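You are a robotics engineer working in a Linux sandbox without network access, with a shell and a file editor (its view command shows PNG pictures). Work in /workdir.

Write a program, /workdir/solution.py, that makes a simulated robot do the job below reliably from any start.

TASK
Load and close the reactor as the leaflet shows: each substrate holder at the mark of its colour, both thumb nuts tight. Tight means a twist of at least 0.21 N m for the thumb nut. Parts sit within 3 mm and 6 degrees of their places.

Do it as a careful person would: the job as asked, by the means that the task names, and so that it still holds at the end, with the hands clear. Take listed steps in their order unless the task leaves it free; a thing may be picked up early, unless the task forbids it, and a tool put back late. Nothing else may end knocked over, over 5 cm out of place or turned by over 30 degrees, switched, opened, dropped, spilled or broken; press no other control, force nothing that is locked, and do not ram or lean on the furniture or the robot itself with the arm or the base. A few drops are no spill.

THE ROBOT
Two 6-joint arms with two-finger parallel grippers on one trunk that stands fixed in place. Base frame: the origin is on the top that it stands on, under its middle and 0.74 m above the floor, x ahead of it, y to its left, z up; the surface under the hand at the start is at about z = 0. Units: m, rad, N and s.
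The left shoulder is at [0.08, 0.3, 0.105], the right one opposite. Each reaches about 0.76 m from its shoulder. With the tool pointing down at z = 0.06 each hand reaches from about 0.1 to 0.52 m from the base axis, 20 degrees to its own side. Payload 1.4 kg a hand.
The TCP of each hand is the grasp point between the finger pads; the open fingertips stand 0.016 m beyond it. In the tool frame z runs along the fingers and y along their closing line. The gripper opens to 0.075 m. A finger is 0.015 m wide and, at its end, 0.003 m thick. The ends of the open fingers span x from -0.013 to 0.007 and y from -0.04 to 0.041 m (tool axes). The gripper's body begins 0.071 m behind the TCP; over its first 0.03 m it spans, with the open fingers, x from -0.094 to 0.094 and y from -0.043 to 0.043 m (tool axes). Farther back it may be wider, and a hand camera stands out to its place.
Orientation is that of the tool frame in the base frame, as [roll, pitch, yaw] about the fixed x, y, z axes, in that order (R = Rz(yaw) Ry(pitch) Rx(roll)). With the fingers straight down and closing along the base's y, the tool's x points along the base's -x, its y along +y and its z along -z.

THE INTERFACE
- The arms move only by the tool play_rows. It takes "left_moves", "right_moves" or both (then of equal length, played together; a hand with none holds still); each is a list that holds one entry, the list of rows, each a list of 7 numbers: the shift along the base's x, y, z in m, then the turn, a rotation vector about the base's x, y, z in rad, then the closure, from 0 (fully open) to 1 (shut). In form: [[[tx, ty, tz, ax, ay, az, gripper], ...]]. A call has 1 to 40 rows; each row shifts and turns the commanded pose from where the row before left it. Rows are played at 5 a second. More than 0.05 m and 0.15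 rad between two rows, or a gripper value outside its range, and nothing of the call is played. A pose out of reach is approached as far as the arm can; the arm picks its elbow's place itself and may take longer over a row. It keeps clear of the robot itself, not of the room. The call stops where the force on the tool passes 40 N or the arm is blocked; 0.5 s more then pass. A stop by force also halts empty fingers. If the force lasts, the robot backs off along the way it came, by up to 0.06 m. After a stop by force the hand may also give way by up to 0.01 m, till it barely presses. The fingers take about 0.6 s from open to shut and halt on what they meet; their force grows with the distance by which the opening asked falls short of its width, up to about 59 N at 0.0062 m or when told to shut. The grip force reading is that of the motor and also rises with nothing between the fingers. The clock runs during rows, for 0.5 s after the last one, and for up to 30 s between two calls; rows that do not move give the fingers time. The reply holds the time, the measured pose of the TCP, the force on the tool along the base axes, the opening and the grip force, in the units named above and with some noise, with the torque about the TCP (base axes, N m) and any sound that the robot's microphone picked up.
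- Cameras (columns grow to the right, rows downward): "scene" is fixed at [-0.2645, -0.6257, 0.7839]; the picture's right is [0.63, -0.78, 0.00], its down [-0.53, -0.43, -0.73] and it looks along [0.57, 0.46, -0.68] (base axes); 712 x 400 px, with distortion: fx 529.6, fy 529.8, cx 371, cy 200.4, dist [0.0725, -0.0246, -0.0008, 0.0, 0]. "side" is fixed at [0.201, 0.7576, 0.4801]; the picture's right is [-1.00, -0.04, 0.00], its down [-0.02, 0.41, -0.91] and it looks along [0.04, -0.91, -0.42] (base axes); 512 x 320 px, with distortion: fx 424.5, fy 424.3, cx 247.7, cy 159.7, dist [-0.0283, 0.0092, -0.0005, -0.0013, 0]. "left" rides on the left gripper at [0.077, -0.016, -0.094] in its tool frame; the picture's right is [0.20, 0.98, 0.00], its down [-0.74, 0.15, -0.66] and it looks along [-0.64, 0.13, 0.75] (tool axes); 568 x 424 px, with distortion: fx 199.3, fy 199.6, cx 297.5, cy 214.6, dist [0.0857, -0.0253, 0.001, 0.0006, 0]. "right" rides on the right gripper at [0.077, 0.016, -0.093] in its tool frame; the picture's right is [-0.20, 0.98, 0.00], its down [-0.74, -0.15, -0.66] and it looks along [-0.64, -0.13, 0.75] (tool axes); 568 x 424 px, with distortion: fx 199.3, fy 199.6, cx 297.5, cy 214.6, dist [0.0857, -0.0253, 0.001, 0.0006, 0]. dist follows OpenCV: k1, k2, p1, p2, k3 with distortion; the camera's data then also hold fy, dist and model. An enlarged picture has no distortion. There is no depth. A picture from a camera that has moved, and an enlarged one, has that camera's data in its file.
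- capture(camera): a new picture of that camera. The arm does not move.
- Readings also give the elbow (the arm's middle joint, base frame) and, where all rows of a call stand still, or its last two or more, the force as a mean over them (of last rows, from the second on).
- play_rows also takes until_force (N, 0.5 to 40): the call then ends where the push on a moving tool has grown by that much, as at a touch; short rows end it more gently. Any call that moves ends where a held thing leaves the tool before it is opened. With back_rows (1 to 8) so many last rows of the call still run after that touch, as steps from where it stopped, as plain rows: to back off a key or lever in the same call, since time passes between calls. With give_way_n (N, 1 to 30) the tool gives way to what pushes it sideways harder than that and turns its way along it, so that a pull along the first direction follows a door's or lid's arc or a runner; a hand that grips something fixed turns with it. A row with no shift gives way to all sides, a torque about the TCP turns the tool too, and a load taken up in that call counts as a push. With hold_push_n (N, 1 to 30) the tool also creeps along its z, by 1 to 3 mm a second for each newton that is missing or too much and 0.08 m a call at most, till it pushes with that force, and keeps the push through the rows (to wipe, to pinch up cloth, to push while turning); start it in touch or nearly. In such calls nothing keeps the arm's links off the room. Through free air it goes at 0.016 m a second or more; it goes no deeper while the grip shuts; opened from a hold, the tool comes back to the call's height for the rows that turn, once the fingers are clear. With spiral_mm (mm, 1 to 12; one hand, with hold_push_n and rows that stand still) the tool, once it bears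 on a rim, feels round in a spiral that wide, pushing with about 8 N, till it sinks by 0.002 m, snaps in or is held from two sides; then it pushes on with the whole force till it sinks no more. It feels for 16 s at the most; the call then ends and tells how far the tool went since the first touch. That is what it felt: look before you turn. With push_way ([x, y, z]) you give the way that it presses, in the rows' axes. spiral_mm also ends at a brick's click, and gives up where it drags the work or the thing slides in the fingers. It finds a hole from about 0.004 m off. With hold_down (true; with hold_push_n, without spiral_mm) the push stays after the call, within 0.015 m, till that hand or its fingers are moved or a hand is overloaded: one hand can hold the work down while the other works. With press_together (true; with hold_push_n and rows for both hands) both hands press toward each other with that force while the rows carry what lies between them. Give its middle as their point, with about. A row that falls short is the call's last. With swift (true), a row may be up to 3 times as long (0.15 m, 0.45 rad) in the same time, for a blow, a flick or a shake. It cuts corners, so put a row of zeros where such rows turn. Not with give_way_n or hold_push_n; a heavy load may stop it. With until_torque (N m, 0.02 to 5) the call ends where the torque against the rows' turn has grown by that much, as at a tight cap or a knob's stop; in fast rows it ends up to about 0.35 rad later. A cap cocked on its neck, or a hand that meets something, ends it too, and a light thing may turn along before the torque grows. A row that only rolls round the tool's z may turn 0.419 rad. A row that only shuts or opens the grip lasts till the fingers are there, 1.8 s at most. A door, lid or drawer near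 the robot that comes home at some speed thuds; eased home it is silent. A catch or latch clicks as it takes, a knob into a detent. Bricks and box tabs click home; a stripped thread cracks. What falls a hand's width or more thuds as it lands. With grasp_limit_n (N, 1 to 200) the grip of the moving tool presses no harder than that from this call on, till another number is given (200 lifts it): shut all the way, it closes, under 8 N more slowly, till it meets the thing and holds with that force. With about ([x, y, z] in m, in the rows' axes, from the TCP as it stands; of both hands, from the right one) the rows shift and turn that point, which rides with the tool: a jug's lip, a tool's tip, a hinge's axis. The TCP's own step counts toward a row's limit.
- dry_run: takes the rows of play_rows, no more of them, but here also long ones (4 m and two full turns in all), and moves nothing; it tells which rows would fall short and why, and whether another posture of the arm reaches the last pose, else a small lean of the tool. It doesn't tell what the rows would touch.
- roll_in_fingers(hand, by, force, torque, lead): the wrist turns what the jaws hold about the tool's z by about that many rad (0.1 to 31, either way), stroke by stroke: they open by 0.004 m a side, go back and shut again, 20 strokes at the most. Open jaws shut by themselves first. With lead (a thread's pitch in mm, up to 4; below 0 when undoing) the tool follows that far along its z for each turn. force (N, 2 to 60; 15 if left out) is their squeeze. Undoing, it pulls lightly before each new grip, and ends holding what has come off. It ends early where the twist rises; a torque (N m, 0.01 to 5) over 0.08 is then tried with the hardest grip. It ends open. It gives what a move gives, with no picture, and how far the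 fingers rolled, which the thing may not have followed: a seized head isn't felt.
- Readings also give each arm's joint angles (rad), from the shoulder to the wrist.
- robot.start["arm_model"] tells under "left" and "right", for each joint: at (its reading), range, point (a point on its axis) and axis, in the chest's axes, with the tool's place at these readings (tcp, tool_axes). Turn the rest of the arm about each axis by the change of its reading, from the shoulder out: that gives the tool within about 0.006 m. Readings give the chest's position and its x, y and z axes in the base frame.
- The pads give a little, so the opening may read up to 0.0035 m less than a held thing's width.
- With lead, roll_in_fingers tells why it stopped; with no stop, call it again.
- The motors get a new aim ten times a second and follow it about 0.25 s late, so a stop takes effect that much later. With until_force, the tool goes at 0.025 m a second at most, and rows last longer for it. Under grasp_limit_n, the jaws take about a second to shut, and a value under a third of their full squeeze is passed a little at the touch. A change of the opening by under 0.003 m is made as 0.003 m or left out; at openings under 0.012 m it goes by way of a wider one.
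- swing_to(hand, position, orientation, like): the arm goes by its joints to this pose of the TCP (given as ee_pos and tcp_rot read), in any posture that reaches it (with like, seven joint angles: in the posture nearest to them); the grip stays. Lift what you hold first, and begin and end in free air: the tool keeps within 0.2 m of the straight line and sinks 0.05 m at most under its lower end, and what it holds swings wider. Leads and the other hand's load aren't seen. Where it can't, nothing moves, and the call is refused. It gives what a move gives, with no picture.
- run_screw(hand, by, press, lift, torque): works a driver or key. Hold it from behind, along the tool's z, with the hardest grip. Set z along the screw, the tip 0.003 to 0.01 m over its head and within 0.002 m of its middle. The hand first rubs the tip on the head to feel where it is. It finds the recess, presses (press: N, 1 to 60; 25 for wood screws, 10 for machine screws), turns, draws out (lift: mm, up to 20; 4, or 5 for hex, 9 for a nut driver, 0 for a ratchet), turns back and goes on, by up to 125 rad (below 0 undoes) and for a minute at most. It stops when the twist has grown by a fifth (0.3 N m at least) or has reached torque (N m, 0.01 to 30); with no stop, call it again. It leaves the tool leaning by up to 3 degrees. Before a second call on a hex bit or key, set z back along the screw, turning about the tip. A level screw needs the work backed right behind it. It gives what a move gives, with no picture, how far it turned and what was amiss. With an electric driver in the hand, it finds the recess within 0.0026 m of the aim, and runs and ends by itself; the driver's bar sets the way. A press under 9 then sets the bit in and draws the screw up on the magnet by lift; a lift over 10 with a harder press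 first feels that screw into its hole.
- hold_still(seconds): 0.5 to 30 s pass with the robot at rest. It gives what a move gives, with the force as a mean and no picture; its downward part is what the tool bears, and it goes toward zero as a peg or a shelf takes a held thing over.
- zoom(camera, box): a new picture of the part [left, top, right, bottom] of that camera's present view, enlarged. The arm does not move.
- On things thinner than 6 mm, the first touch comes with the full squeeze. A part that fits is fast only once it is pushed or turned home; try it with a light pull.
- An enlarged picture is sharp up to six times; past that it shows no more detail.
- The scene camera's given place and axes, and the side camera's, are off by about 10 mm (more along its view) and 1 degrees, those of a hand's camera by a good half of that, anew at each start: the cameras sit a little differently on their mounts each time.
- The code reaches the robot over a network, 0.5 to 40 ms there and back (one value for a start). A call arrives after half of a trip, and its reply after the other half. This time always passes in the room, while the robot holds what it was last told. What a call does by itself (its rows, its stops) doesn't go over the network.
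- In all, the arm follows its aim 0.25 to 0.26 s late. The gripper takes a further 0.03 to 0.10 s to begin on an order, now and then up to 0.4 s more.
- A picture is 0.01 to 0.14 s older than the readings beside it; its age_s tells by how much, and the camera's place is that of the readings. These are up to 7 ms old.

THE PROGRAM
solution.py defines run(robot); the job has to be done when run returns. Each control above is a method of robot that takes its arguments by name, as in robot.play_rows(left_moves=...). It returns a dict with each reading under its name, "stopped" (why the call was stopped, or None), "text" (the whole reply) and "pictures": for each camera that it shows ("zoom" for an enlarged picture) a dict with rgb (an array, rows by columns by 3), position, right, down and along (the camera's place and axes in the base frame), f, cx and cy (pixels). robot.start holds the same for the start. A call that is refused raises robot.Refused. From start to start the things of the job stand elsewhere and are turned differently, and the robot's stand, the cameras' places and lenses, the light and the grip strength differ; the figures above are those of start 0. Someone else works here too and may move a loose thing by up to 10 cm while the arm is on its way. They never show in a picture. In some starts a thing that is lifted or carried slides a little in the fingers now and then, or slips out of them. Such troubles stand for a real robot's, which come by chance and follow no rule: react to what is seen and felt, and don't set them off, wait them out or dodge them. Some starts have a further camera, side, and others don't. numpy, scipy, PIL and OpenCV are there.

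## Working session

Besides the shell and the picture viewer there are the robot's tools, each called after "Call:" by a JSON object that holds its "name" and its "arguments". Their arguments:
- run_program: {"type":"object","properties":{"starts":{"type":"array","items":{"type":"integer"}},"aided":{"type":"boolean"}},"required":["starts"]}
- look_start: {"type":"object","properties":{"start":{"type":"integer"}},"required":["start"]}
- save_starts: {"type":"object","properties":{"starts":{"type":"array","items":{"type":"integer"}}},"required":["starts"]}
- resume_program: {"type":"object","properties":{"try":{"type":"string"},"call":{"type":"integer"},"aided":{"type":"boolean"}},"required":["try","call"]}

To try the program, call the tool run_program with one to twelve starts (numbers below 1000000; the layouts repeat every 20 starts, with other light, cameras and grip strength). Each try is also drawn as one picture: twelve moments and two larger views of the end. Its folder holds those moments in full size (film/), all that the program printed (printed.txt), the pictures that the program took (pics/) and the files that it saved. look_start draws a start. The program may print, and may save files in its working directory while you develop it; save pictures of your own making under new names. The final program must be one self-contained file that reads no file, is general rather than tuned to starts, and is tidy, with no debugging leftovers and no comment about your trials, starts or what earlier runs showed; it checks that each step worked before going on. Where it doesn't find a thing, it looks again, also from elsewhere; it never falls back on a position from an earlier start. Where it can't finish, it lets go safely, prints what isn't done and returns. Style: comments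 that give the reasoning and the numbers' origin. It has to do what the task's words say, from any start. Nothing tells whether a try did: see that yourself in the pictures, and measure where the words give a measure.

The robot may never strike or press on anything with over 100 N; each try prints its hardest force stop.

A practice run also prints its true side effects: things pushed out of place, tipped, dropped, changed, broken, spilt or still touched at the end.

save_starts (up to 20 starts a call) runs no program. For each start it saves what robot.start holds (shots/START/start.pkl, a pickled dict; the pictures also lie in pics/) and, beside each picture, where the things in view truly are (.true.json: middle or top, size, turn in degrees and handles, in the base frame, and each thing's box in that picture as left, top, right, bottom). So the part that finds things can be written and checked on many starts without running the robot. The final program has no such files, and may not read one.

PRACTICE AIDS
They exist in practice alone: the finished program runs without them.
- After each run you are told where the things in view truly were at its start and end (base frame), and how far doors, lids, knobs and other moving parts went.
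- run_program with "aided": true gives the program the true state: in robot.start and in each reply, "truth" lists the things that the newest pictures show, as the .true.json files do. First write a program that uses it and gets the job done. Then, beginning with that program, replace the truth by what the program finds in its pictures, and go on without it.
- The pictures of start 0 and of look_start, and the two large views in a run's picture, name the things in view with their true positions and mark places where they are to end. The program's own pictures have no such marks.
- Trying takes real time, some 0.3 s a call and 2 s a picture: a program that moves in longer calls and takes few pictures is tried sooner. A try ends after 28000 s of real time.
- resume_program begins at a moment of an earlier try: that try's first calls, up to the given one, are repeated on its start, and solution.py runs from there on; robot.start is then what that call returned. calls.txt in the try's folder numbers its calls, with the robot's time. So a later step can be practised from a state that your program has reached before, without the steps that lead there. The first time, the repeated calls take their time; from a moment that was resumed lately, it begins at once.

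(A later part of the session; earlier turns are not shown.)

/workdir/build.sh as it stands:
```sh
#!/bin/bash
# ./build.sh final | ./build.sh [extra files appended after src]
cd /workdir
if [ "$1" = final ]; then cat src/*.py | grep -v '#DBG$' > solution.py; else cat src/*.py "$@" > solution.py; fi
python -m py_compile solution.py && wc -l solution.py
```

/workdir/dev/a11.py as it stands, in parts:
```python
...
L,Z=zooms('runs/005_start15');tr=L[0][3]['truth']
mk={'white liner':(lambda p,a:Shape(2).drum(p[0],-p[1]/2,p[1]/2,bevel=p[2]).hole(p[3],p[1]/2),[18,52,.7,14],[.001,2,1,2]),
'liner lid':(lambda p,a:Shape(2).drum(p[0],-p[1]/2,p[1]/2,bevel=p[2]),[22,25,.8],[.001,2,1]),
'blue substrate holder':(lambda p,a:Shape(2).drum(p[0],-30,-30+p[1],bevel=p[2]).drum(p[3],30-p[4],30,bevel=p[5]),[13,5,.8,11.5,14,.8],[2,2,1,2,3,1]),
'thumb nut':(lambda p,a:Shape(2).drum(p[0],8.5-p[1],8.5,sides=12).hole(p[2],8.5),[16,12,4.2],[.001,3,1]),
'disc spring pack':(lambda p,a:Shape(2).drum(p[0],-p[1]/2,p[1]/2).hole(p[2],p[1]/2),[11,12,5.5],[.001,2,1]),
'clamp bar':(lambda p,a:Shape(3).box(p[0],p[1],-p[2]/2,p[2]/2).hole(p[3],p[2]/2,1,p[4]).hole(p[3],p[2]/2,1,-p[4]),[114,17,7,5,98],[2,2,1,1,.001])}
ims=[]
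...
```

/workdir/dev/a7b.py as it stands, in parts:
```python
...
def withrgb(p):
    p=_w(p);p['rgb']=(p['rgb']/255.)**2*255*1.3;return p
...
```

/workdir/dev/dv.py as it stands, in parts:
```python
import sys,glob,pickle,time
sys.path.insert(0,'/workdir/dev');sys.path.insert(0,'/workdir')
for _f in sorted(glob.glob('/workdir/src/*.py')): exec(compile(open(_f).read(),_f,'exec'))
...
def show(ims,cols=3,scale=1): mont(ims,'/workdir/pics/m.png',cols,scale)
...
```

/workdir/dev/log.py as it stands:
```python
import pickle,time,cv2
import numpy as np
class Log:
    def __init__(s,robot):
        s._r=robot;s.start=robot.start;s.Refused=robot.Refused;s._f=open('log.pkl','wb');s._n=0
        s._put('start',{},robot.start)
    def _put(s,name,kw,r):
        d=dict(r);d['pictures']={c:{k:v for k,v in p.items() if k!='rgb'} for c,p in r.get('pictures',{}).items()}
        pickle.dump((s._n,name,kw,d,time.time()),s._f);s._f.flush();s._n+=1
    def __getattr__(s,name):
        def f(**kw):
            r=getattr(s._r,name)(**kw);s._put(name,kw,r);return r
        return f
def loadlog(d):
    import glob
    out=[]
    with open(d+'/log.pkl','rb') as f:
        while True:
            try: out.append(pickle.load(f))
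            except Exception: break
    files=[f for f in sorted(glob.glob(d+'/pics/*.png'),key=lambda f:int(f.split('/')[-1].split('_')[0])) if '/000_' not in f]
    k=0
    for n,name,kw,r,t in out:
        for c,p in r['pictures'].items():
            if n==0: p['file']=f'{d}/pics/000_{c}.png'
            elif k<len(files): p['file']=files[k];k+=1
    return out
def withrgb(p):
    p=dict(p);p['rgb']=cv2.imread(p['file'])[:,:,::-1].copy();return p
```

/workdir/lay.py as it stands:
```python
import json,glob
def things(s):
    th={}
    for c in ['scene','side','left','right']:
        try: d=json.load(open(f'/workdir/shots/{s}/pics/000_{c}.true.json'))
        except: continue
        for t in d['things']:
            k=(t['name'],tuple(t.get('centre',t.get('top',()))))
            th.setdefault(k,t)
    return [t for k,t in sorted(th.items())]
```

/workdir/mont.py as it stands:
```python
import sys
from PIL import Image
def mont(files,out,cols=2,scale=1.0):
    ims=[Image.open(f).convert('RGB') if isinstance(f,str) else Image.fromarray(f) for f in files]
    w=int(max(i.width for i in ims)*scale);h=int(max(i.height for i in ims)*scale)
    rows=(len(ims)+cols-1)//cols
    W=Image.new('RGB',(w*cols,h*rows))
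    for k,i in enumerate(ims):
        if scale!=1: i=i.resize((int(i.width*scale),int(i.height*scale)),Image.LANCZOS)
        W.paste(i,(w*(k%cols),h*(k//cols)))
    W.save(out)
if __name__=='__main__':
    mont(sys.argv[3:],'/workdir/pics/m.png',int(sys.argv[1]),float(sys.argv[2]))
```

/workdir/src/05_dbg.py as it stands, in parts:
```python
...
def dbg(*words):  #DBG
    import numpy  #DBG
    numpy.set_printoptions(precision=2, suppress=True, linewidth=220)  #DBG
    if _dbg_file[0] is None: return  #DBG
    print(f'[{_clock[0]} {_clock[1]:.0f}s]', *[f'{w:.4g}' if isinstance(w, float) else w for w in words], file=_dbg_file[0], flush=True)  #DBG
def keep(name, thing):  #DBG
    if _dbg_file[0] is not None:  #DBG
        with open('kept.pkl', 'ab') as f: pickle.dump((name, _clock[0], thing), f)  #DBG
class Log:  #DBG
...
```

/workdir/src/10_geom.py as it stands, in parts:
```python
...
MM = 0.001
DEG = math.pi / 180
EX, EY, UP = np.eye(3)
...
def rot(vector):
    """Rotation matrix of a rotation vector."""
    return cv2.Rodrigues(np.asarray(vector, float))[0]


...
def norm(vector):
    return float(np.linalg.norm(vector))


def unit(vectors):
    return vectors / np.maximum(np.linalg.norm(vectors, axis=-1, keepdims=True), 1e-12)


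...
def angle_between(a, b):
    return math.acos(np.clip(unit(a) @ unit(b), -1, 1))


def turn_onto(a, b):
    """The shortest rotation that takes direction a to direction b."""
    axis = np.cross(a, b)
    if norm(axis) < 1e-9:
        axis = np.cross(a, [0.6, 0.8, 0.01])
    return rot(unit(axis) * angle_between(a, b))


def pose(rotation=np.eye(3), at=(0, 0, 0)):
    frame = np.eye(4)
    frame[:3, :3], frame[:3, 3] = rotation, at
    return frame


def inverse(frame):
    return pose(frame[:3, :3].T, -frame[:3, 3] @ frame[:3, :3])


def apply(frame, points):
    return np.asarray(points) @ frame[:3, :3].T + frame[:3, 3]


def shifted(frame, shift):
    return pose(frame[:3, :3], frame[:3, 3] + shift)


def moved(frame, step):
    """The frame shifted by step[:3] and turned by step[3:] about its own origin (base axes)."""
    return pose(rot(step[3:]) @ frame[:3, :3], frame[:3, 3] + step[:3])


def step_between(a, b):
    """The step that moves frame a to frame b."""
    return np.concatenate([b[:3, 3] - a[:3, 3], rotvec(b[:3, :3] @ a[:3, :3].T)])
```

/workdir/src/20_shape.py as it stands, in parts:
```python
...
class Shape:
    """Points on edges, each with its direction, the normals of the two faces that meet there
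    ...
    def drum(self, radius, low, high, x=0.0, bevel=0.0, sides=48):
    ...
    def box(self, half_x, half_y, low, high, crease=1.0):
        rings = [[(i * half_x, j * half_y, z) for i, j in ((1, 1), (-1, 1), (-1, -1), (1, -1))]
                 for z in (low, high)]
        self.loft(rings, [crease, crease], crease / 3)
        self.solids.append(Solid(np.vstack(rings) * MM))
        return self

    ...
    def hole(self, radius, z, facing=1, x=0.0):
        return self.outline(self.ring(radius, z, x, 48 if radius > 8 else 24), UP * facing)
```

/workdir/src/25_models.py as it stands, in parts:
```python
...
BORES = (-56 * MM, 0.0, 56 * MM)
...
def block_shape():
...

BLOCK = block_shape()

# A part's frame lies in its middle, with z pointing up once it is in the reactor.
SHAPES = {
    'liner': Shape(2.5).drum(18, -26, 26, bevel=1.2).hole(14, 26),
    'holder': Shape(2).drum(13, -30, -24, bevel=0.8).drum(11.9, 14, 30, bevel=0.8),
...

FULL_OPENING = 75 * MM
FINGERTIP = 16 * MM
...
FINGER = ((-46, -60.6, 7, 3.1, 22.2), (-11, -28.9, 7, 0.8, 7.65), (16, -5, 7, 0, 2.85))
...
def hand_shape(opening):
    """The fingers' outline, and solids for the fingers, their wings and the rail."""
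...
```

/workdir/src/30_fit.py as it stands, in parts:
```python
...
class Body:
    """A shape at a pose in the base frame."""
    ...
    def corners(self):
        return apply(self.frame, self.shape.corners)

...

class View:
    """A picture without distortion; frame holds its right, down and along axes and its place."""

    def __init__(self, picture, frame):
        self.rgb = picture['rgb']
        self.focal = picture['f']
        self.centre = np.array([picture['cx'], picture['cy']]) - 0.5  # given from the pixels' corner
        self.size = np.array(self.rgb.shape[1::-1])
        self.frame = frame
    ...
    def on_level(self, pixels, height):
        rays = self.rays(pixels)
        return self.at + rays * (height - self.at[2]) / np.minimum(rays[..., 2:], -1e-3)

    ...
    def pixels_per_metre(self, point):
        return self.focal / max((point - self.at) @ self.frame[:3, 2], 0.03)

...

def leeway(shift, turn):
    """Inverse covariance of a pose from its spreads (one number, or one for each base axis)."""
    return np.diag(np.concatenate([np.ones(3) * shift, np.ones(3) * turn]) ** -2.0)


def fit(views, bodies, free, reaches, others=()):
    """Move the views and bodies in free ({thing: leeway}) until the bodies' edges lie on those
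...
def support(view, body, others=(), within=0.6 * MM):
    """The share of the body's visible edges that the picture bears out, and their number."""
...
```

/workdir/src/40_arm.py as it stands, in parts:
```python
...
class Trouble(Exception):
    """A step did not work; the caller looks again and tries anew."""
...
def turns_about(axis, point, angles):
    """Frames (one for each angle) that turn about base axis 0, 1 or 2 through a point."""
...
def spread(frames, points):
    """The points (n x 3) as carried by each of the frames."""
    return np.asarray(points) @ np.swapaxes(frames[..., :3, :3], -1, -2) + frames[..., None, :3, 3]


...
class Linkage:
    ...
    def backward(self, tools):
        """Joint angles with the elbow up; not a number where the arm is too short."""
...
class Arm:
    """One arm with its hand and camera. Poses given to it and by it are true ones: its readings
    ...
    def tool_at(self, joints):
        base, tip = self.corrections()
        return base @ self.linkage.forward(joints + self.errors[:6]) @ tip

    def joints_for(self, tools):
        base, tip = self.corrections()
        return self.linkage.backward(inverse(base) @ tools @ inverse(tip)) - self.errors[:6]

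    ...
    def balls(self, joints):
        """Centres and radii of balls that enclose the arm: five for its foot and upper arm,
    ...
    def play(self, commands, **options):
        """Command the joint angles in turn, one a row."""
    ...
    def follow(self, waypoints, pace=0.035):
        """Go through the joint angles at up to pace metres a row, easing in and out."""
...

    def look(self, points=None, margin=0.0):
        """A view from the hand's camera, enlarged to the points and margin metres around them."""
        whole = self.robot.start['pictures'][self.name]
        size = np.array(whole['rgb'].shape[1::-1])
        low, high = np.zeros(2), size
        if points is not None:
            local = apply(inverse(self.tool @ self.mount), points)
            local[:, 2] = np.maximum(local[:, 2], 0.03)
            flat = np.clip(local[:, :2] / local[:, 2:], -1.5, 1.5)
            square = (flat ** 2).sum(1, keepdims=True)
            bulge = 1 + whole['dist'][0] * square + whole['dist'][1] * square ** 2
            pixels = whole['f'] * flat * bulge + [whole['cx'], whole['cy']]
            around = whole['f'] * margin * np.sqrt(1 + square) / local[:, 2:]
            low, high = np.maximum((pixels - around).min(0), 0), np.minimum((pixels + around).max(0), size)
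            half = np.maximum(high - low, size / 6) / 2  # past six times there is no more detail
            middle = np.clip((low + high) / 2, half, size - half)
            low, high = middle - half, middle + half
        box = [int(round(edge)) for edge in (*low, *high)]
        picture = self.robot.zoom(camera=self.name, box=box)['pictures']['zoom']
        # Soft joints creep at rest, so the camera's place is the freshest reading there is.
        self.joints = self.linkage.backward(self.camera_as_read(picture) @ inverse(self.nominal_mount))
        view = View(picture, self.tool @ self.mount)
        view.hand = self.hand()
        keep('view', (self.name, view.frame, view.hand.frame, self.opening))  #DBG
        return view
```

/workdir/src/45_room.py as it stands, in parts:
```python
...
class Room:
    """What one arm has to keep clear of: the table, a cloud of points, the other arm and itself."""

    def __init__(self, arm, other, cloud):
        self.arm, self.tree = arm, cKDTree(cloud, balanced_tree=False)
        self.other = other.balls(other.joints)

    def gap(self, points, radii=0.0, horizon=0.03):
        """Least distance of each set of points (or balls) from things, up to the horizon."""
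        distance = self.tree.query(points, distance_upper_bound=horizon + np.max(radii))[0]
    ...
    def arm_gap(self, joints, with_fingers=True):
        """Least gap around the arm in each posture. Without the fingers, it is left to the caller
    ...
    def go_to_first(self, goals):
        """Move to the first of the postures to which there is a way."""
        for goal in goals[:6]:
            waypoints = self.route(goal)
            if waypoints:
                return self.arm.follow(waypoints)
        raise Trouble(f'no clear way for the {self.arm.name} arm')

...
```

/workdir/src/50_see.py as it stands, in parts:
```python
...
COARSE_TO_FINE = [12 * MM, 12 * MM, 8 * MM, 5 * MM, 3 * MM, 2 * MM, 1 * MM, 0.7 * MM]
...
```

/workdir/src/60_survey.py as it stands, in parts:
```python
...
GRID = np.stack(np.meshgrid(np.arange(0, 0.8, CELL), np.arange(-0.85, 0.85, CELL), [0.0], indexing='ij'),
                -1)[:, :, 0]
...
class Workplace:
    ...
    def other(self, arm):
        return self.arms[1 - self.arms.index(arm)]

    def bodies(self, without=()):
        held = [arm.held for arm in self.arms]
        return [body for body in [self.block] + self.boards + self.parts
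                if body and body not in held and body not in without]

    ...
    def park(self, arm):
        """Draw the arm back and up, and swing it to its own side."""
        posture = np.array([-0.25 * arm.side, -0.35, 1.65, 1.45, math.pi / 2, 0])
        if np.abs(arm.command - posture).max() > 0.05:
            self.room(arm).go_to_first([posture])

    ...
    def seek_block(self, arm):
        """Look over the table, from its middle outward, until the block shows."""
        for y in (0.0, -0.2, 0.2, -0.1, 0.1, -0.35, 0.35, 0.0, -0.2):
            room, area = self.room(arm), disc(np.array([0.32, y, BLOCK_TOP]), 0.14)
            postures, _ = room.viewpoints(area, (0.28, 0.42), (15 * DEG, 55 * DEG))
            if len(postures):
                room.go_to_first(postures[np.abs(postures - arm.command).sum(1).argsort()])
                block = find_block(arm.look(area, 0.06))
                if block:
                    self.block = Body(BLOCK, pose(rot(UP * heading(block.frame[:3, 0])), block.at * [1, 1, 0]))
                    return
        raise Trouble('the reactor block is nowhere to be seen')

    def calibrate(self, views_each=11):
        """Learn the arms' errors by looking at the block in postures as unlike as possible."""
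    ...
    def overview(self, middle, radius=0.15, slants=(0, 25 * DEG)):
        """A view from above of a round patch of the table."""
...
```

```bash
cd /workdir; cut -c1-260 runs/006_start0/dbg.txt | grep -v 'block share'; grep 'block share' runs/006_start0/dbg.txt | awk '{printf "%s ",$5}'; echo; tail -5 runs/006_start7/dbg.txt | cut -c1-600
```

```text
[6 13s] fingers [(0.9584196108002816, 155)] [ 4.77  1.7  -1.95 -0.55  2.56 -0.86]
[7 13s] right sighting off [16.05  7.71  1.62 26.18  1.81  2.78]
[9 21s] fingers [(0.9624294796297627, 155), (0.9556962025316456, 158)] [ 4.76  1.71 -1.97 -0.48  2.29 -0.73]
[10 21s] right sighting off [-10.83  -0.46 -10.63 -12.92  32.91  -9.15]
[12 24s] fingers [(0.9596850061608899, 155), (0.9556962025316456, 158), (0.9556962025316456, 158)] [ 4.77  1.7  -1.98 -0.93  2.48 -1.3 ]
[13 24s] right sighting off [ -3.69  -3.38  -3.73 -11.49   6.16   5.79]
[15 28s] fingers [(0.9639691325926012, 155), (0.9556962025316456, 158), (0.9508557521466967, 158), (0.9831868821307074, 158)] [ 4.76  1.7  -1.98 -0.74  2.46 -1.08]
[16 28s] right sighting off [ 2.04  1.69  0.79 17.69  5.41  3.97]
[18 32s] right sighting off [-0.76  6.13 -5.7  61.56 21.68  7.2 ]
[20 35s] right sighting off [ 0.86  1.78  0.33  0.32 -2.97  3.2 ]
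[22 42s] right sighting off [ 0.91 -1.56  1.2   1.67  6.91 -0.35]
[24 46s] right sighting off [-0.03  1.53  0.4   5.02 -0.23 -3.33]
[26 48s] right sighting off [ 0.35  0.99 -0.98 10.26  1.58 -2.88]
[28 50s] right sighting off [-0.3   0.58  0.45 13.15  4.61 -1.97]
[30 55s] right sighting off [-0.7   1.03 -2.17 -7.17  6.18  0.64]
[33 62s] fingers [(0.9482557104409106, 163)] [-2.61 -2.39  4.55 -2.55  0.63 -1.41]
[34 62s] left sighting off [ 26.77  15.79   7.94  68.99 -15.34 -18.66]
[36 69s] fingers [(0.9499391858563101, 163), (0.9936708860759493, 158)] [-2.61 -2.39  4.54 -2.26  0.77 -1.31]
[37 69s] left sighting off [ -4.29  -6.75 -13.93 -11.41  13.2    6.86]
[39 74s] fingers [(0.9507077855566528, 163), (0.9936708860759493, 158), (0.9438620835919923, 158)] [-2.6  -2.4   4.54 -2.24  1.   -1.43]
[40 74s] left sighting off [  3.13   0.98   1.99 -11.24   2.26  -8.47]
[42 80s] fingers [(0.9482376765619758, 163), (0.9936708860759493, 158), (0.9433061574833302, 158), (0.9467971317375763, 158)] [-2.61 -2.39  4.56 -2.28  0.88 -1.34]
[43 80s] left sighting off [ 2.28 -4.66  1.02 -4.84 -0.2  -5.03]
[44 83s] REPLY play_rows None ['the left forearm leant on something, up to 12 N']
[45 83s] left sighting off [-2.25 -1.22  1.32  0.91  5.07 -2.18]
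[46 86s] REPLY play_rows None ['the left forearm leant on something, up to 6 N']
[47 86s] left sighting off [ 1.75 -1.19  0.11 -3.17  1.65 -0.24]
[49 94s] left sighting off [-2.39  2.3   0.47  3.81  3.89 -3.71]
[51 97s] left sighting off [-3.18 -1.56 -2.76 -4.41  2.35 -4.67]
[53 100s] left sighting off [-1.62 -0.09 -0.18 -5.87  1.65  2.21]
[56 110s] left sighting off [-2.28 -1.79  0.88 -0.97  4.73 -5.69]
[58 114s] left sighting off [-0.6   1.48  0.1   4.91  1.73 -0.6 ]
[58 114s] misfits [ 1.81  1.96  3.45  3.31 14.23  1.17  2.32  1.06  2.35  2.59  3.06  1.72  6.03  2.2   2.45  1.84  2.64  1.71  3.45  2.06  3.1   1.71] paint [[21.51  0.    0.  ]
 [ 0.   19.31  0.  ]
 [ 0.    0.   21.35]] [array([ 11.48,   7.52,  -5.54, -61.52,  -1.74,  22.21,  -5.18,   3.7 ,  -1.98,   8.02,  -6.53,   0.34,  -1.25,  -1.02,  -0.97,   1.11,  -1.7 ,   0.6 ]), array([-19.5 ,  13.12, -10.97,  -2.89, -28.48, -20.24,   5.18,  -3.7 ,  -3.73,  -7.4
[75 138s] done ['blue', 'orange', 'green']
0.9684 0.9423 0.8487 0.9252 0.8301 0.736 0.9629 0.9697 0.8159 0.8361 0.9071 0.868 0.8449 0.822 0.8564 0.9016 0.8764 0.8671 0.8907 0.926 0.9042 0.8553 0.8276 
[28 51s] block share 0.7787
[28 51s] right sighting off [-0.77  0.32 -0.01  2.38 -2.57 -0.78]
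[30 54s] block share 0.7913
[30 54s] right sighting off [-0.03 -0.72 -3.59 -5.71 10.25 -0.01]
[32 64s] REPLY play_rows None ["left hand out of reach, approached as far as the arm can: row 27 (row 27: the arm would meet the robot's body; short by 0.017 m and 0.087 rad)"]
```

```bash
cd /workdir && cat >> dev/dv.py <<'E'
class _R: pass
def replay(d):
    """per call: commanded joints of each row"""
    L=loadlog(d);rb=_R();rb.start=L[0][3];arms={h:Arm(rb,h) for h in('left','right')};cmd={h:a.read_tool for h,a in arms.items()};out={}
    for n,name,kw,r,t in L:
        for h,a in arms.items():
            if name=='play_rows' and h+'_moves' in kw:
                Q=[]
                for row in kw[h+'_moves'][0]: cmd[h]=moved(cmd[h],np.array(row[:6]));Q.append(a.linkage.backward(cmd[h]))
                out[n]=(a,np.array(Q),r)
    return L,arms,out
def kept(d):
    out=[]
    with open(d+'/kept.pkl','rb') as f:
        while True:
            try: out.append(pickle.load(f))
            except EOFError: return out
E
python - <<'E'
import sys;sys.path.insert(0,'/workdir/dev')
from dv import *
L,arms,o=replay('runs/006_start0')
for n in (41,44,46,48):
    if n in o:
        a,Q,r=o[n];print(n);print(np.c_[Q,a.balls(Q)[0][:,4],a.balls(Q)[0][:,8],a.tool_at(Q)[:,:3,3]][::3]);print(r['right_joint angles'])
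L,arms,o=replay('runs/006_start7')
a,Q,r=o[32];print(np.c_[Q,a.balls(Q)[0][:,4],a.balls(Q)[0][:,8],a.tool_at(Q)[:,:3,3]][20:])
E
```

```text
41
[[ 0.61  0.72  0.7   1.15  0.52  1.    0.22  0.19  0.3   0.41  0.06  0.4   0.36 -0.1   0.28]
 [ 0.66  0.61  0.8   1.15  0.64  0.66  0.19  0.19  0.32  0.38  0.05  0.42  0.33 -0.1   0.27]
 [ 0.72  0.5   0.9   1.15  0.76  0.33  0.17  0.2   0.34  0.34  0.05  0.44  0.3  -0.09  0.27]
 [ 0.78  0.38  1.    1.16  0.88 -0.01  0.14  0.22  0.35  0.31  0.05  0.45  0.29 -0.08  0.26]
 [ 0.84  0.27  1.1   1.16  0.99 -0.34  0.12  0.23  0.36  0.27  0.06  0.47  0.28 -0.06  0.26]
 [ 0.9   0.16  1.2   1.16  1.11 -0.67  0.1   0.25  0.37  0.24  0.07  0.48  0.27 -0.04  0.27]
 [ 0.96  0.05  1.29  1.17  1.23 -1.01  0.08  0.27  0.37  0.21  0.09  0.48  0.26 -0.03  0.27]
 [ 1.02 -0.06  1.39  1.17  1.34 -1.34  0.06  0.3   0.37  0.18  0.11  0.49  0.26 -0.01  0.28]
 [ 1.05 -0.13  1.45  1.17  1.41 -1.54  0.05  0.31  0.37  0.16  0.12  0.49  0.25 -0.    0.29]]
[0.255, -0.36, 0.0, 1.656, 1.443, 1.58, 0.01]
44
[[ 1.08 -0.12  1.47  1.13  1.46 -1.55  0.05  0.31  0.37  0.16  0.11  0.48  0.25 -0.01  0.29]
 [ 1.31 -0.06  1.64  0.79  1.84 -1.68  0.06  0.29  0.37  0.12  0.06  0.43  0.25 -0.07  0.27]
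 [ 1.58  0.02  1.83  0.4   2.27 -1.82  0.06  0.28  0.37  0.06  0.02  0.36  0.2  -0.12  0.26]
 [ 1.76  0.07  1.97  0.13  2.57 -1.92  0.05  0.26  0.37  0.    0.02  0.31  0.14 -0.12  0.25]]
[0.255, -0.36, 0.0, 1.655, 1.443, 1.58, 0.01]
46
[[ 1.73  0.05  1.98  0.12  2.52 -1.92  0.05  0.27  0.37  0.02  0.02  0.31  0.15 -0.12  0.25]
 [ 1.42 -0.11  2.14  0.03  2.09 -1.84  0.06  0.31  0.37  0.09  0.06  0.31  0.24 -0.1   0.23]
 [ 1.04 -0.31  2.34 -0.07  1.54 -1.74  0.03  0.35  0.36  0.15  0.14  0.3   0.3  -0.04  0.22]
 [ 0.92 -0.37  2.39 -0.1   1.38 -1.71  0.01  0.36  0.35  0.16  0.16  0.3   0.31 -0.02  0.22]]
[0.255, -0.36, 0.0, 1.655, 1.443, 1.58, 0.01]
48
[[ 0.92 -0.36  2.39 -0.11  1.36 -1.65  0.01  0.36  0.35  0.16  0.16  0.3   0.31 -0.02  0.22]
 [ 0.87 -0.34  2.33 -0.11  1.26 -1.27  0.02  0.35  0.35  0.18  0.16  0.31  0.32 -0.02  0.22]
 [ 0.81 -0.32  2.27 -0.11  1.16 -0.88  0.02  0.34  0.36  0.19  0.16  0.32  0.32 -0.02  0.23]
 [ 0.76 -0.29  2.21 -0.12  1.05 -0.49  0.02  0.34  0.36  0.2   0.17  0.33  0.31 -0.03  0.24]
 [ 0.7  -0.27  2.14 -0.12  0.95 -0.09  0.02  0.33  0.36  0.21  0.17  0.34  0.31 -0.03  0.26]
 [ 0.65 -0.22  2.11 -0.1   0.87  0.27  0.03  0.32  0.36  0.23  0.17  0.34  0.3  -0.03  0.26]
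 [ 0.61 -0.16  2.09 -0.06  0.79  0.6   0.04  0.31  0.37  0.25  0.17  0.34  0.3  -0.03  0.25]
 [ 0.57 -0.1   2.07 -0.03  0.73  0.93  0.06  0.3   0.37  0.27  0.17  0.33  0.3  -0.03  0.24]
 [ 0.52 -0.04  2.05  0.01  0.66  1.25  0.07  0.3   0.37  0.28  0.17  0.32  0.31 -0.03  0.24]
 [ 0.48  0.02  2.03  0.04  0.59  1.57  0.08  0.29  0.37  0.3   0.18  0.31  0.32 -0.02  0.24]
 [ 0.44  0.07  2.02  0.07  0.53  1.84  0.09  0.28  0.37  0.31  0.18  0.3   0.34 -0.02  0.24]]
[0.255, -0.36, 0.0, 1.655, 1.443, 1.58, 0.01]
[[ 1.41 -0.18  1.83  1.25  2.3  -1.2   0.06  0.33  0.37  0.1   0.08  0.4   0.24  0.08  0.23]
 [ 1.49 -0.17  1.84  1.24  2.33 -1.26  0.06  0.32  0.37  0.08  0.07  0.4   0.22  0.06  0.24]
 [ 1.57 -0.16  1.85  1.23  2.37 -1.32  0.06  0.32  0.37  0.06  0.07  0.4   0.21  0.05  0.24]
 [ 1.66 -0.15  1.86  1.22  2.4  -1.38  0.06  0.32  0.37  0.04  0.07  0.39  0.19  0.03  0.24]
 [ 1.74 -0.14  1.86  1.21  2.44 -1.44  0.06  0.32  0.37  0.02  0.07  0.39  0.17  0.02  0.24]
 [ 1.83 -0.13  1.87  1.2   2.48 -1.5   0.06  0.31  0.37  0.    0.07  0.38  0.15  0.01  0.24]
 [ 1.91 -0.12  1.88  1.19  2.52 -1.57  0.06  0.31  0.37 -0.02  0.07  0.38  0.12 -0.    0.25]
 [ 2.   -0.11  1.89  1.18  2.55 -1.63  0.06  0.31  0.37 -0.04  0.08  0.38  0.1  -0.01  0.25]
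 [ 2.05 -0.11  1.9   1.18  2.58 -1.67  0.06  0.31  0.37 -0.05  0.08  0.37  0.08 -0.02  0.25]
 [ 2.07 -0.11  1.9   1.17  2.58 -1.68  0.06  0.31  0.37 -0.06  0.09  0.37  0.08 -0.02  0.25]
 [ 2.07 -0.11  1.9   1.17  2.58 -1.68  0.06  0.31  0.37 -0.06  0.09  0.37  0.08 -0.02  0.25]]
```

View /workdir/runs/006_start0/film.png

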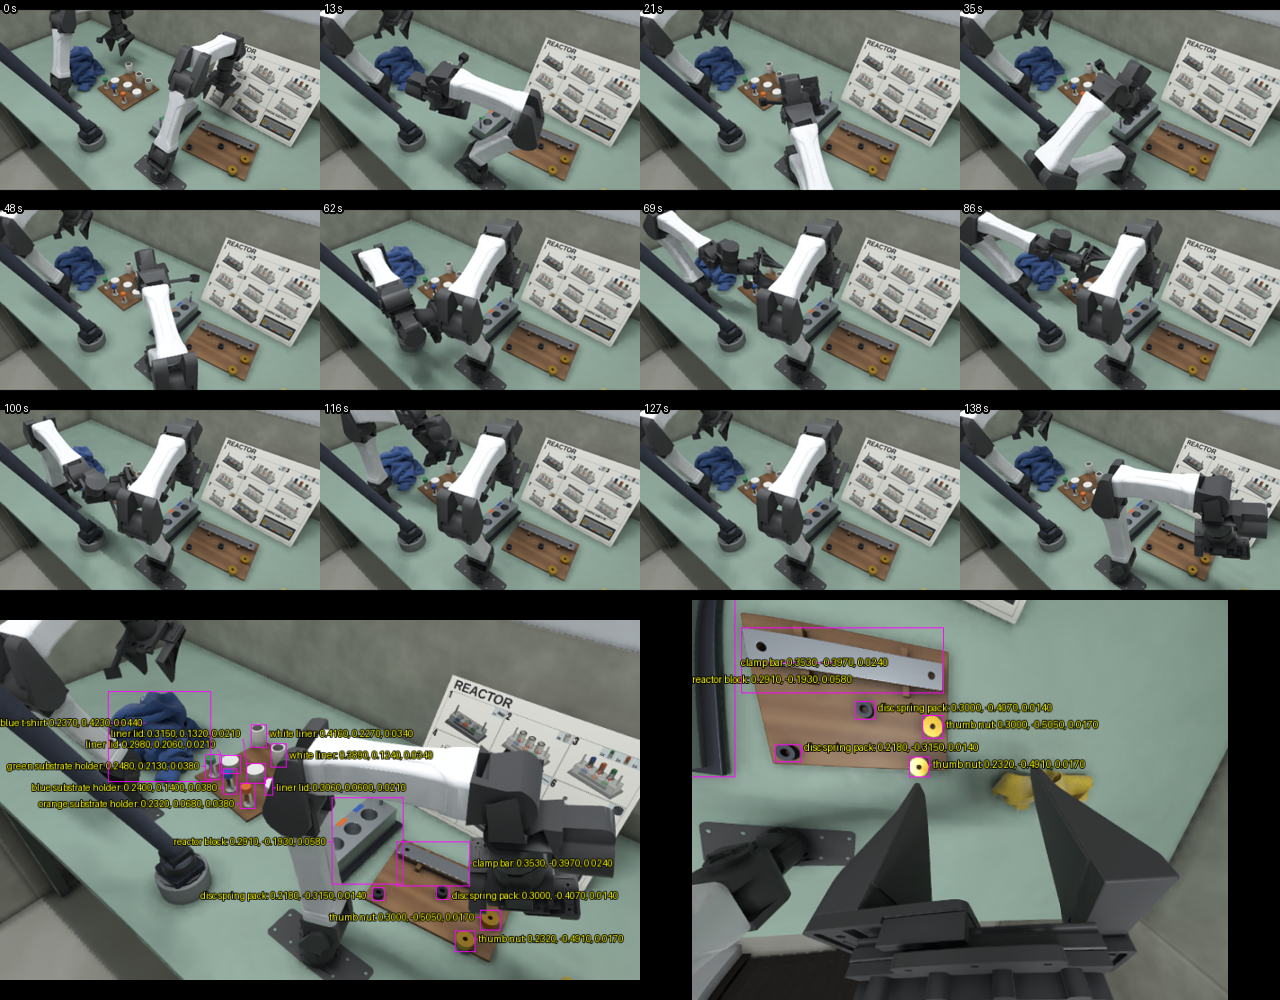

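```bash
cd /workdir && python - <<'E'
p='/workdir/src/45_room.py';s=open(p).read()
s=s.replace('''        self.other = other.balls(other.joints)
''','''        centres, radii = other.balls(other.joints)
        trunk = np.linspace([0, 0, 0], [-0.04, 0, 0.6], 9)  # the post between the arms
        self.other = np.vstack([centres, trunk]), np.append(radii, [0.1] * len(trunk))
''')
s=s.replace("the table, a cloud of points, the other arm and itself.","the table, a cloud of points, and the robot itself.")
open(p,'w').write(s)
E
cat >> dev/dv.py <<'E'
def views_of(d):
    """{call number: View} with the frames that the program gave them"""
    L=loadlog(d);out={}
    for name,n,x in kept(d):
        if name=='view':
            v=View(withrgb(L[n][3]['pictures']['zoom']),x[1]);v.hand=Body(hand_shape(max(x[3],0)),x[2]);v.name=x[0];out[n]=v
    return out
def one_view(d,n,L=None,K=None):
    L=L or loadlog(d)
    for name,m,x in K or kept(d):
        if name=='view' and m==n:
            v=View(withrgb(L[n][3]['pictures']['zoom']),x[1]);v.hand=Body(hand_shape(max(x[3],0)),x[2]);v.name=x[0];return v
def overviews(d):
    L=loadlog(d);K=kept(d);return [one_view(d,n,L,K) for name,n,x in K if name=='overview']
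E
python - <<'E'
import sys;sys.path.insert(0,'/workdir/dev')
from dv import *
V=overviews('runs/006_start0');print([round(v.pixels_per_metre(v.on_level(v.size/2,0))/1000,2) for v in V]);show([v.rgb for v in V],3,.85)
E
```

```text
[np.float64(1.2), np.float64(1.18), np.float64(1.19), np.float64(1.21), np.float64(1.2), np.float64(1.18), np.float64(1.2), np.float64(1.2)]
```

View /workdir/pics/m.png

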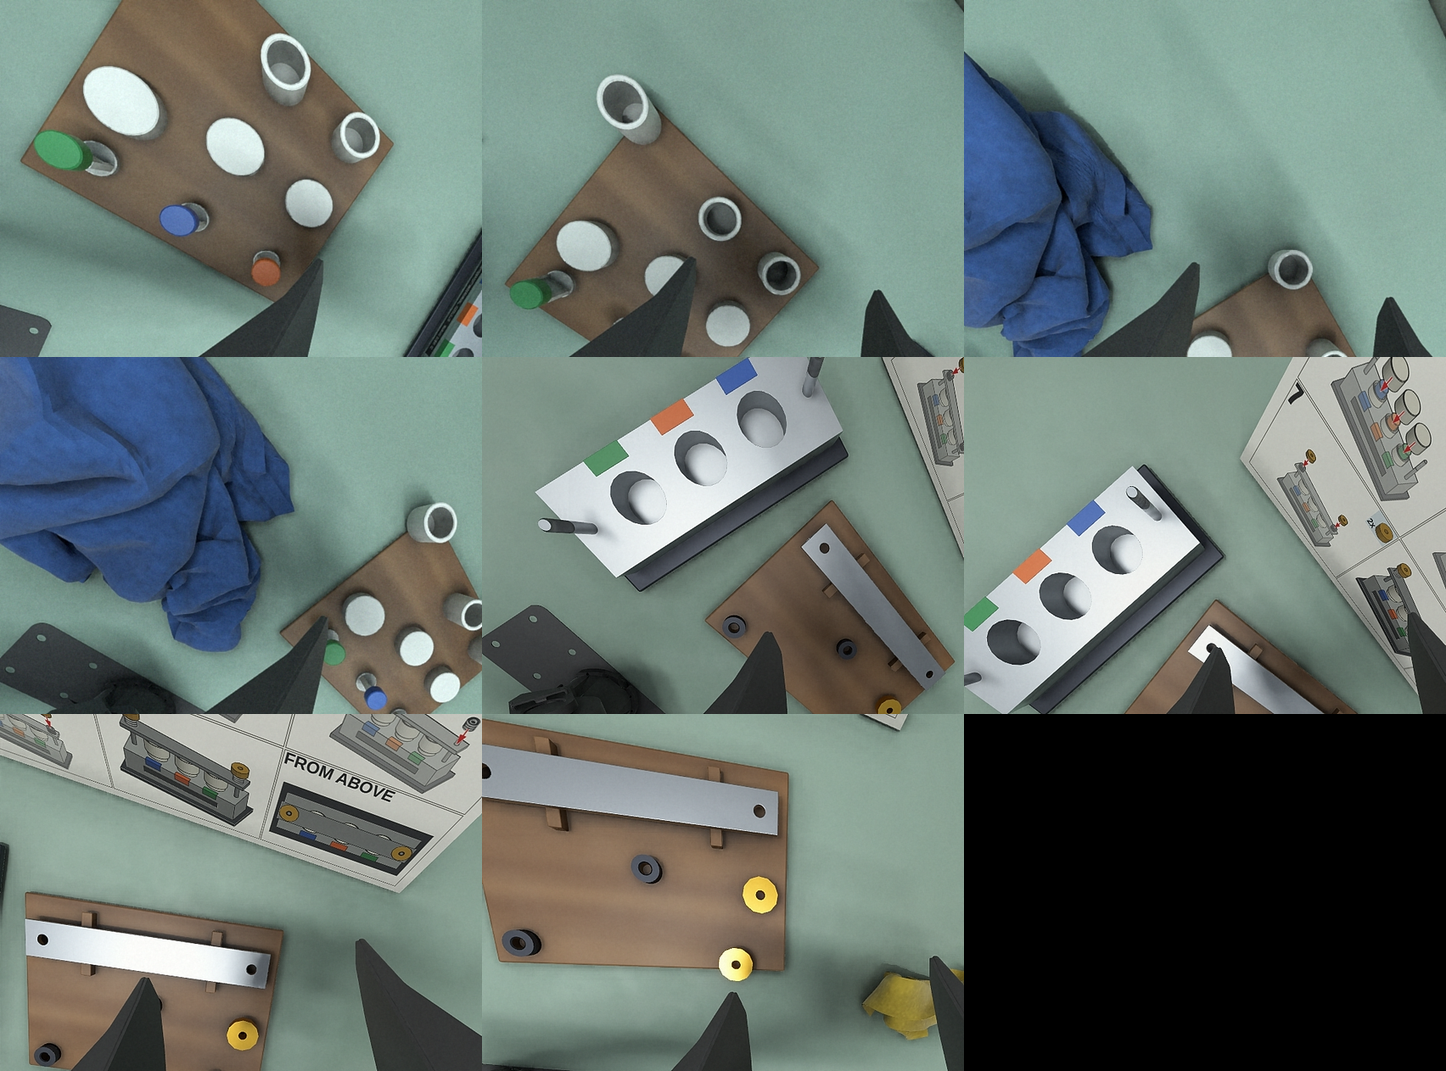

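```bash
cd /workdir && python - <<'E'
p='/workdir/src/25_models.py';s=open(p).read()
a=s.index("# A part's frame lies");b=s.index("FULL_OPENING =")
s=s[:a]+'''

class Kind:
    """A kind of part. Its frame lies in its middle, with z pointing up once it is in the reactor.
    In mm: its width between the fingers; how far these reach down it; and the height of its
    underside as it begins to enter, and when it is home. It can be held at so many turns about z."""

    def __init__(self, name, shape, width, bite, entry, seat, turns=36):
        self.name, self.shape, self.turns = name, shape, np.arange(turns) * 2 * math.pi / turns
        self.width, self.bite, self.entry, self.seat = np.array([width, bite, entry, seat]) * MM
        self.half = shape.corners[:, 2].max()


LINER = Kind('liner', Shape(2.5).drum(18, -26, 26, bevel=1.2).hole(14, 26), 36, 12, 56.2, 18)
HOLDER = Kind('holder', Shape(2).drum(13, -30, -24, bevel=0.8).drum(11.9, 14, 30, bevel=0.8), 24, 12, 68, 24)
LID = Kind('lid', Shape(2.5).drum(22, -12.5, 12.5, bevel=0.9), 44, 14, 82, 60)
BAR = Kind('clamp bar', Shape(3).box(113.8, 16.9, -3.3, 3.3).hole(5.1, 3.5, x=-98).hole(5.1, 3.5, x=98),
           34, 6, 116, 85, turns=2)
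SPRING = Kind('spring pack', Shape(1.5).drum(11, -6, 6).hole(5.6, 6).hole(5.6, -6, facing=-1), 22, 9, 116, 92)
NUT = Kind('thumb nut', Shape(1.5).drum(16, -4, 8.5, sides=12).drum(9, -8.5, -4).hole(4.35, 8.5)
           .hole(4.35, -8.5, facing=-1), 31, 11, 116, 104, turns=12)

'''+s[b:]
s=s.replace("BLOCK = block_shape()\n\n\n\n","BLOCK = block_shape()\n\n\n")
open(p,'w').write(s)

p='/workdir/src/30_fit.py';s=open(p).read()
s=s.replace('''class View:''','''class Part(Body):
    def __init__(self, kind, frame, colour=None):
        super().__init__(kind.shape, frame)
        self.kind, self.colour = kind, colour
        self.name = f'{colour} {kind.name}' if colour else kind.name


class View:''')
s=s.replace('''def leeway(shift, turn):
    """Inverse covariance of a pose from its spreads (one number, or one for each base axis)."""
    return np.diag(np.concatenate([np.ones(3) * shift, np.ones(3) * turn]) ** -2.0)
''','''def leeway(shift, turn, axes=np.eye(3)):
    """Inverse covariance of a pose from its spreads (one number, or one for each of the axes)."""
    both = np.kron(np.eye(2), axes)
    return both @ np.diag(np.concatenate([np.ones(3) * shift, np.ones(3) * turn]) ** -2.0) @ both.T
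''')
open(p,'w').write(s)

p='/workdir/src/40_arm.py';s=open(p).read()
s=s.replace('''    def look(self, points''','''    def within_reach(self, tool):
        """Joint angles for the pose, leant outward about the TCP as far as the wrist needs."""
        across = unit(np.cross(tool[:3, 3] - self.linkage.points[0], UP))
        joints = self.joints_for(np.array([moved(tool, np.append([0, 0, 0], across * lean * DEG))
                                           for lean in range(50)]))
        reached = self.linkage.spare(joints) > 0.025
        if not reached.any():
            raise Trouble(f'the {self.name} arm cannot reach there')
        return joints[reached.argmax()]

    def led(self, goal, joints, command):
        """The command that takes the joints to the goal against their friction."""
        lead = command - joints
        lead = np.where(goal > joints, np.clip(lead, 0.75 * self.LEAD_UP, 2.5 * self.LEAD_UP),
                        np.clip(lead, 2.5 * self.LEAD_DOWN, 0.75 * self.LEAD_DOWN))
        lead = np.where(np.abs(goal - joints) < 0.0002, 0.8 * (command - joints), lead)
        return np.clip(goal + lead, self.linkage.range[:, 0] + 0.005, self.linkage.range[:, 1] - 0.005)

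    def glide(self, tool, pace=6 * MM):
        """Go straight to the pose, at up to pace metres a row."""
        start, joints, commands = self.tool, self.joints, [self.command]
        step = step_between(start, tool)
        count = math.ceil(max(norm(step[:3]) / pace, norm(step[3:]) / 0.05, 1e-6))
        for share in np.arange(1, count + 1) / count:
            goal = self.within_reach(moved(start, share * step))
            commands.append(self.led(goal, joints, commands[-1]))
            joints = goal
        self.play(commands[1:] + commands[-1:])
        dbg('  glide', count, 'miss', step_between(self.tool, tool) * 1e3, 'dq', (goal - self.joints) * 1e3, 'lead', (self.command - self.joints) * 1e3, 'F', self.force)  #DBG

    def settle(self, tool, tolerance, point=(0, 0, FINGERTIP), patience=10):
        """Go to the pose, and correct until the readings put a point of the tool that close."""
        for _ in range(patience):
            miss = apply(tool, point) - apply(self.tool, point)
            if norm(miss * [1, 1, 0.5]) < tolerance and norm(step_between(self.tool, tool)[3:]) < 0.01:
                break
            self.glide(tool)

    def set_fingers(self, opening, squeeze=200):
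        self.closure = float(np.clip(1 - opening / FULL_OPENING, 0, 1))
        reply = self.play([self.command] * 3, grasp_limit_n=squeeze)
        dbg('  fingers', opening, self.opening, reply[self.name + '_finger_force'])  #DBG

    def look(self, points''')
open(p,'w').write(s)
E
cat > src/70_handle.py <<'E'
# ---------------------------------------------------------------------------------------------
# Picking up and putting down
# ---------------------------------------------------------------------------------------------

ROOM_TO_PICK = 16 * MM  # by how much the fingers stand wider than the part
ROOM_TO_LET_GO = 7 * MM


def grasp(kind, lean):
    """The tool's pose in a part's frame, leant about the fingers' closing line. The part's axis
    runs through the middle of the pads' stretch that touches it."""
    tool = pose(rot(EY * (math.pi + lean))) @ pose(at=(-0.5 * MM, 0, max(kind.bite / 2, 5 * MM) - FINGERTIP))
    _, back, front, _, _ = FINGER[-1]
    lowest = apply(tool, [(back * MM, 0, FINGERTIP), (front * MM, 0, FINGERTIP)])[:, 2].min()
    return shifted(tool, UP * (kind.half - kind.bite - lowest))


def best_hold(room, tools, opening, stroke):
    """The cost and pose of the best of the tool poses; it has to be able to rise by stroke."""
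    arm, lift = room.arm, pose(at=UP * stroke)
    joints = arm.joints_for(tools)
    spare = np.minimum(arm.linkage.spare(joints), arm.linkage.spare(arm.joints_for(lift @ tools)))
    good = spare > 0.06
    good[good] = room.arm_gap(joints[good], with_fingers=False) > 4 * MM
    skin = hand_shape(opening).skin
    good[good] = room.gap(spread(tools[good], skin), horizon=2 * MM) > 0.8 * MM
    if not good.any():
        return math.inf, None
    # Raised a little, the fingertips are clear of what the part stands on, and the gap that is
    # left is the one to its neighbours.
    gap = room.gap(spread(tools[good], skin) + 10 * MM * UP, horizon=12 * MM)
    wide = room.arm_gap(joints[good], with_fingers=False)
    cost = (5 * MM / gap) ** 3 + (6 * MM / wide) ** 2 + (0.06 / spare[good]) ** 2
    cost[gap < 2.5 * MM] = math.inf
    return cost.min(), tools[good][cost.argmin()]


def around(frame, kind):
    """The frames that a part could as well have."""
    return frame @ turns_about(2, np.zeros(3), kind.turns)


class Handler(Workplace):
    def seat(self, kind, x, block=None):
        """A part's frame when it is home, x along the block."""
        return (block or self.block).frame @ pose(at=(x, 0, kind.seat + kind.half))

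    def plan(self, arm, part, goals, stroke):
        """The best way to take the part to one of the goal frames: cost, tool pose to pick at, goal."""
        room, kind, best = self.room(arm, [part]), part.kind, (math.inf, None, None)
        for lean in sorted(np.arange(-70, 71, 5) * DEG, key=abs):
            cost = (lean / (20 * DEG)) ** 2
            if cost > best[0]:
                break
            hold = grasp(kind, lean)
            pick_cost, tool = best_hold(room, around(part.frame, kind) @ hold, kind.width + ROOM_TO_PICK, 0.015)
            for goal in goals:
                if cost + pick_cost < best[0]:
                    put_cost, _ = best_hold(room, around(goal, kind) @ hold, kind.width + ROOM_TO_LET_GO, stroke)
                    best = min(best, (cost + pick_cost + put_cost, tool, goal), key=lambda way: way[0])
        dbg('plan', arm.name, part.name, best[0], None if best[1] is None else (angle_between(best[1][:3, 2], -part.axis) / DEG, arm.joints_for(best[1])))  #DBG
        return best

    def over(self, room, tool, least):
        """Joint angles above the pose, high enough to travel from."""
        for height in np.arange(least, 0.2, 0.01):
            joints = room.arm.within_reach(shifted(tool, UP * height))
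            if room.arm_gap(joints) > 0.012:
                break
        return joints

    def rise(self, arm, least=0.03):
        arm.glide(arm.tool_at(self.over(self.room(arm), arm.tool, least)), 8 * MM)

    def pick(self, arm, part, tool):
        kind = part.kind
        self.park(self.other(arm))
        room = self.room(arm)
        arm.closure = 1 - (kind.width + ROOM_TO_PICK) / FULL_OPENING
        room.go_to_first([self.over(room, tool, 0.04)])
        view, before = arm.look(part.corners, 0.02), part.frame
        others = [view.hand] + self.bodies([part])
        fit([view], [part], {part: leeway([8 * MM, 8 * MM, 1 * MM], 0.03)}, COARSE_TO_FINE[2:], others)
        dbg('pick', part.name, support(view, part, others), step_between(before, part.frame) * 1e3)  #DBG
        tool = part.frame @ inverse(before) @ tool
        arm.settle(shifted(tool, UP * (kind.bite + 5 * MM)), 2.5 * MM, patience=3)
        arm.settle(tool, 0.6 * MM)
        arm.set_fingers(0, 200 if kind is BAR else 35)
        arm.held, arm.grip = part, inverse(arm.tool) @ part.frame
        dbg('gripped', arm.opening, arm.grip[:3, 3] * 1e3, arm.grip[:3, 2] * 1e3)  #DBG
        arm.grip[1, 3] = 0
        self.rise(arm)

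    def sight(self, arm, x):
        """See how the part sits in the fingers. Returns the block as it shows from here."""
        part, block = arm.held, Body(BLOCK, self.block.frame)
        part.frame = arm.tool @ arm.grip
        wide = arm.look(block.corners, 0.01)
        close = arm.look(np.vstack([part.corners, part.corners - 0.02 * UP]), 0.012)
        part.frame = arm.tool @ arm.grip
        others = [close.hand] + self.bodies([self.block])
        loose = leeway([3 * MM, 1 * MM, 2 * MM], [0.02, 0.1, 0.02], arm.tool[:3, :3])
        fit([close], [part], {part: loose}, COARSE_TO_FINE[4:] + [0.4 * MM], others)
        fit([wide, close], [block], {block: leeway(3 * MM, [0.005, 0.005, 0.02])}, COARSE_TO_FINE[3:], others + [part])
        arm.grip = inverse(arm.tool) @ part.frame
        dbg('sight', support(close, part, others), arm.grip[:3, 3] * 1e3, arm.grip[:3, 2] * 1e3, 'block', support(wide, block, others + [part]), step_between(self.seat(part.kind, x), self.seat(part.kind, x, block)) * 1e3)  #DBG
        return block

    def aim(self, arm, frame, near):
        """The tool pose next to near that brings the held part to the frame."""
        if arm.held.kind is BAR:
            tools = around(frame, BAR) @ inverse(arm.grip)
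            return min(tools, key=lambda tool: norm(step_between(near, tool)))
        now = near @ arm.grip
        return pose(turn_onto(now[:3, 2], frame[:3, 2]) @ now[:3, :3], frame[:3, 3]) @ inverse(arm.grip)

    def bring(self, arm, x):
        """Bring the held part to just over its place. Returns the tool's pose with the part home."""
        kind, room = arm.held.kind, self.room(arm)
        depth = kind.entry - kind.seat
        _, tool = best_hold(room, around(self.seat(kind, x), kind) @ inverse(arm.grip),
                            kind.width + ROOM_TO_LET_GO, depth + 4 * MM)
        if tool is None:
            raise Trouble(f'the {arm.held.name} cannot be put in as it is held')
        room.go_to_first([self.over(room, tool, depth + 0.02)])
        for height, tolerance in ((10 * MM, 3 * MM), (3 * MM, 1 * MM)):
            arm.settle(shifted(tool, UP * (depth + height)), tolerance, patience=3)
            tool = self.aim(arm, self.seat(kind, x, self.sight(arm, x)), tool)
        return tool

    def insert(self, arm, x):
        part, kind = arm.held, arm.held.kind
        tool, depth = self.bring(arm, x), kind.entry - kind.seat
        foot, axis = apply(arm.grip, -kind.half * UP), (tool @ arm.grip)[:3, 2]
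        arm.settle(shifted(tool, axis * (depth + 2 * MM)), 0.35 * MM, foot)
        height = depth + 2 * MM
        while height > 0:
            height = max(height - (2 * MM if height > depth - 6 * MM else 6 * MM), 0)
            arm.glide(shifted(tool, axis * height), 3 * MM)
        arm.settle(tool, 0.5 * MM, foot, 3)
        self.let_go(arm)

    def let_go(self, arm):
        part = arm.held
        part.frame = arm.tool @ arm.grip
        arm.set_fingers(part.kind.width + ROOM_TO_LET_GO)
        arm.held = None
        self.rise(arm)


E
cat > dev/x_truth.py <<'E'
NAMES={'white liner':LINER,'liner lid':LID,'clamp bar':BAR,'disc spring pack':SPRING,'thumb nut':NUT}
def start_aided(robot):
    w=Handler(robot);seen={}
    def note():
        for t in robot.truth or []:
            if 'centre' in t: seen[(t['name'],tuple(np.round(t['centre'],2)))]=t
    note()
    for a in w.arms: a.follow([np.array([-0.25 * a.side, -0.35, 1.65, 1.45, math.pi / 2, 0])])
    w.calibrate()
    keep('calib',([a.errors for a in w.arms],[a.mount for a in w.arms],w.block.frame,w.colours))
    for x,y in ((.3,.08),(.42,.12),(.42,.32),(.28,.3),(.28,-.28),(.42,-.25),(.42,-.48),(.28,-.5)):
        w.overview(np.array([x,y,0.02]));keep('overview',(x,y));note()
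    T=list(seen.values());tb=[t for t in T if t['name']=='reactor block'][0]
    fr=lambda t:pose(rot(UP*t['yaw']*DEG),t['centre'])
    tf=shifted(fr(tb),-UP*0.058)
    if (tf[:3,0]@w.block.frame[:3,0])<0: tf=tf@pose(rot(UP*math.pi))
    G=w.block.frame@inverse(tf);dbg('gauge',step_between(np.eye(4),G)*1e3)
    w.heaps=np.clip(1.9*(GRID[...,0]-0.48),0,0.3)*(GRID[...,1]<-0.05)
    for t in T:
        n=t['name']
        if n in NAMES: w.parts.append(Part(NAMES[n],G@fr(t)))
        elif 'holder' in n: w.parts.append(Part(HOLDER,G@fr(t),n.split()[0]))
        elif 'board' in n: w.boards.append(Body(Shape(5).box(t['size'][0]*500,t['size'][1]*500,0,8),G@shifted(fr(t),-UP*t['centre'][2])))
    return w
def snapshot(w):
    keep('state',dict(arms=[{k:getattr(a,k) for k in('errors','mount','command','joints','closure','opening','grip')}|{'held':w.parts.index(a.held) if a.held else None} for a in w.arms],block=w.block.frame,colours=w.colours,heaps=w.heaps,
        boards=[(b.shape.corners.max(0),b.frame) for b in w.boards],parts=[(p.kind.name,p.frame,p.colour) for p in w.parts]))
def move(w,part,x,insert=True):
    k=part.kind
    ways=[(*w.plan(a,part,[w.seat(k,x)],k.entry-k.seat+4*MM),a) for a in w.arms]
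    c,tool,_,a=min(ways,key=lambda v:v[0])
    if tool is None: dbg('NO WAY');return
    w.pick(a,part,tool)
    if insert: w.insert(a,x)
    snapshot(w);return a
E
cat > dev/x_a.py <<'E'
def run(robot):
    robot=Log(robot);w=start_aided(robot);snapshot(w)
    for p,x in zip([p for p in w.parts if p.kind is LINER],BORES): move(w,p,x)
    for c,x in zip(w.colours,BORES): move(w,[p for p in w.parts if p.colour==c][0],x)
    for p,x in zip([p for p in w.parts if p.kind is LID],BORES[:1]): move(w,p,x)
E
./build.sh dev/x_truth.py dev/x_a.py
```

```text
1244 solution.py
```

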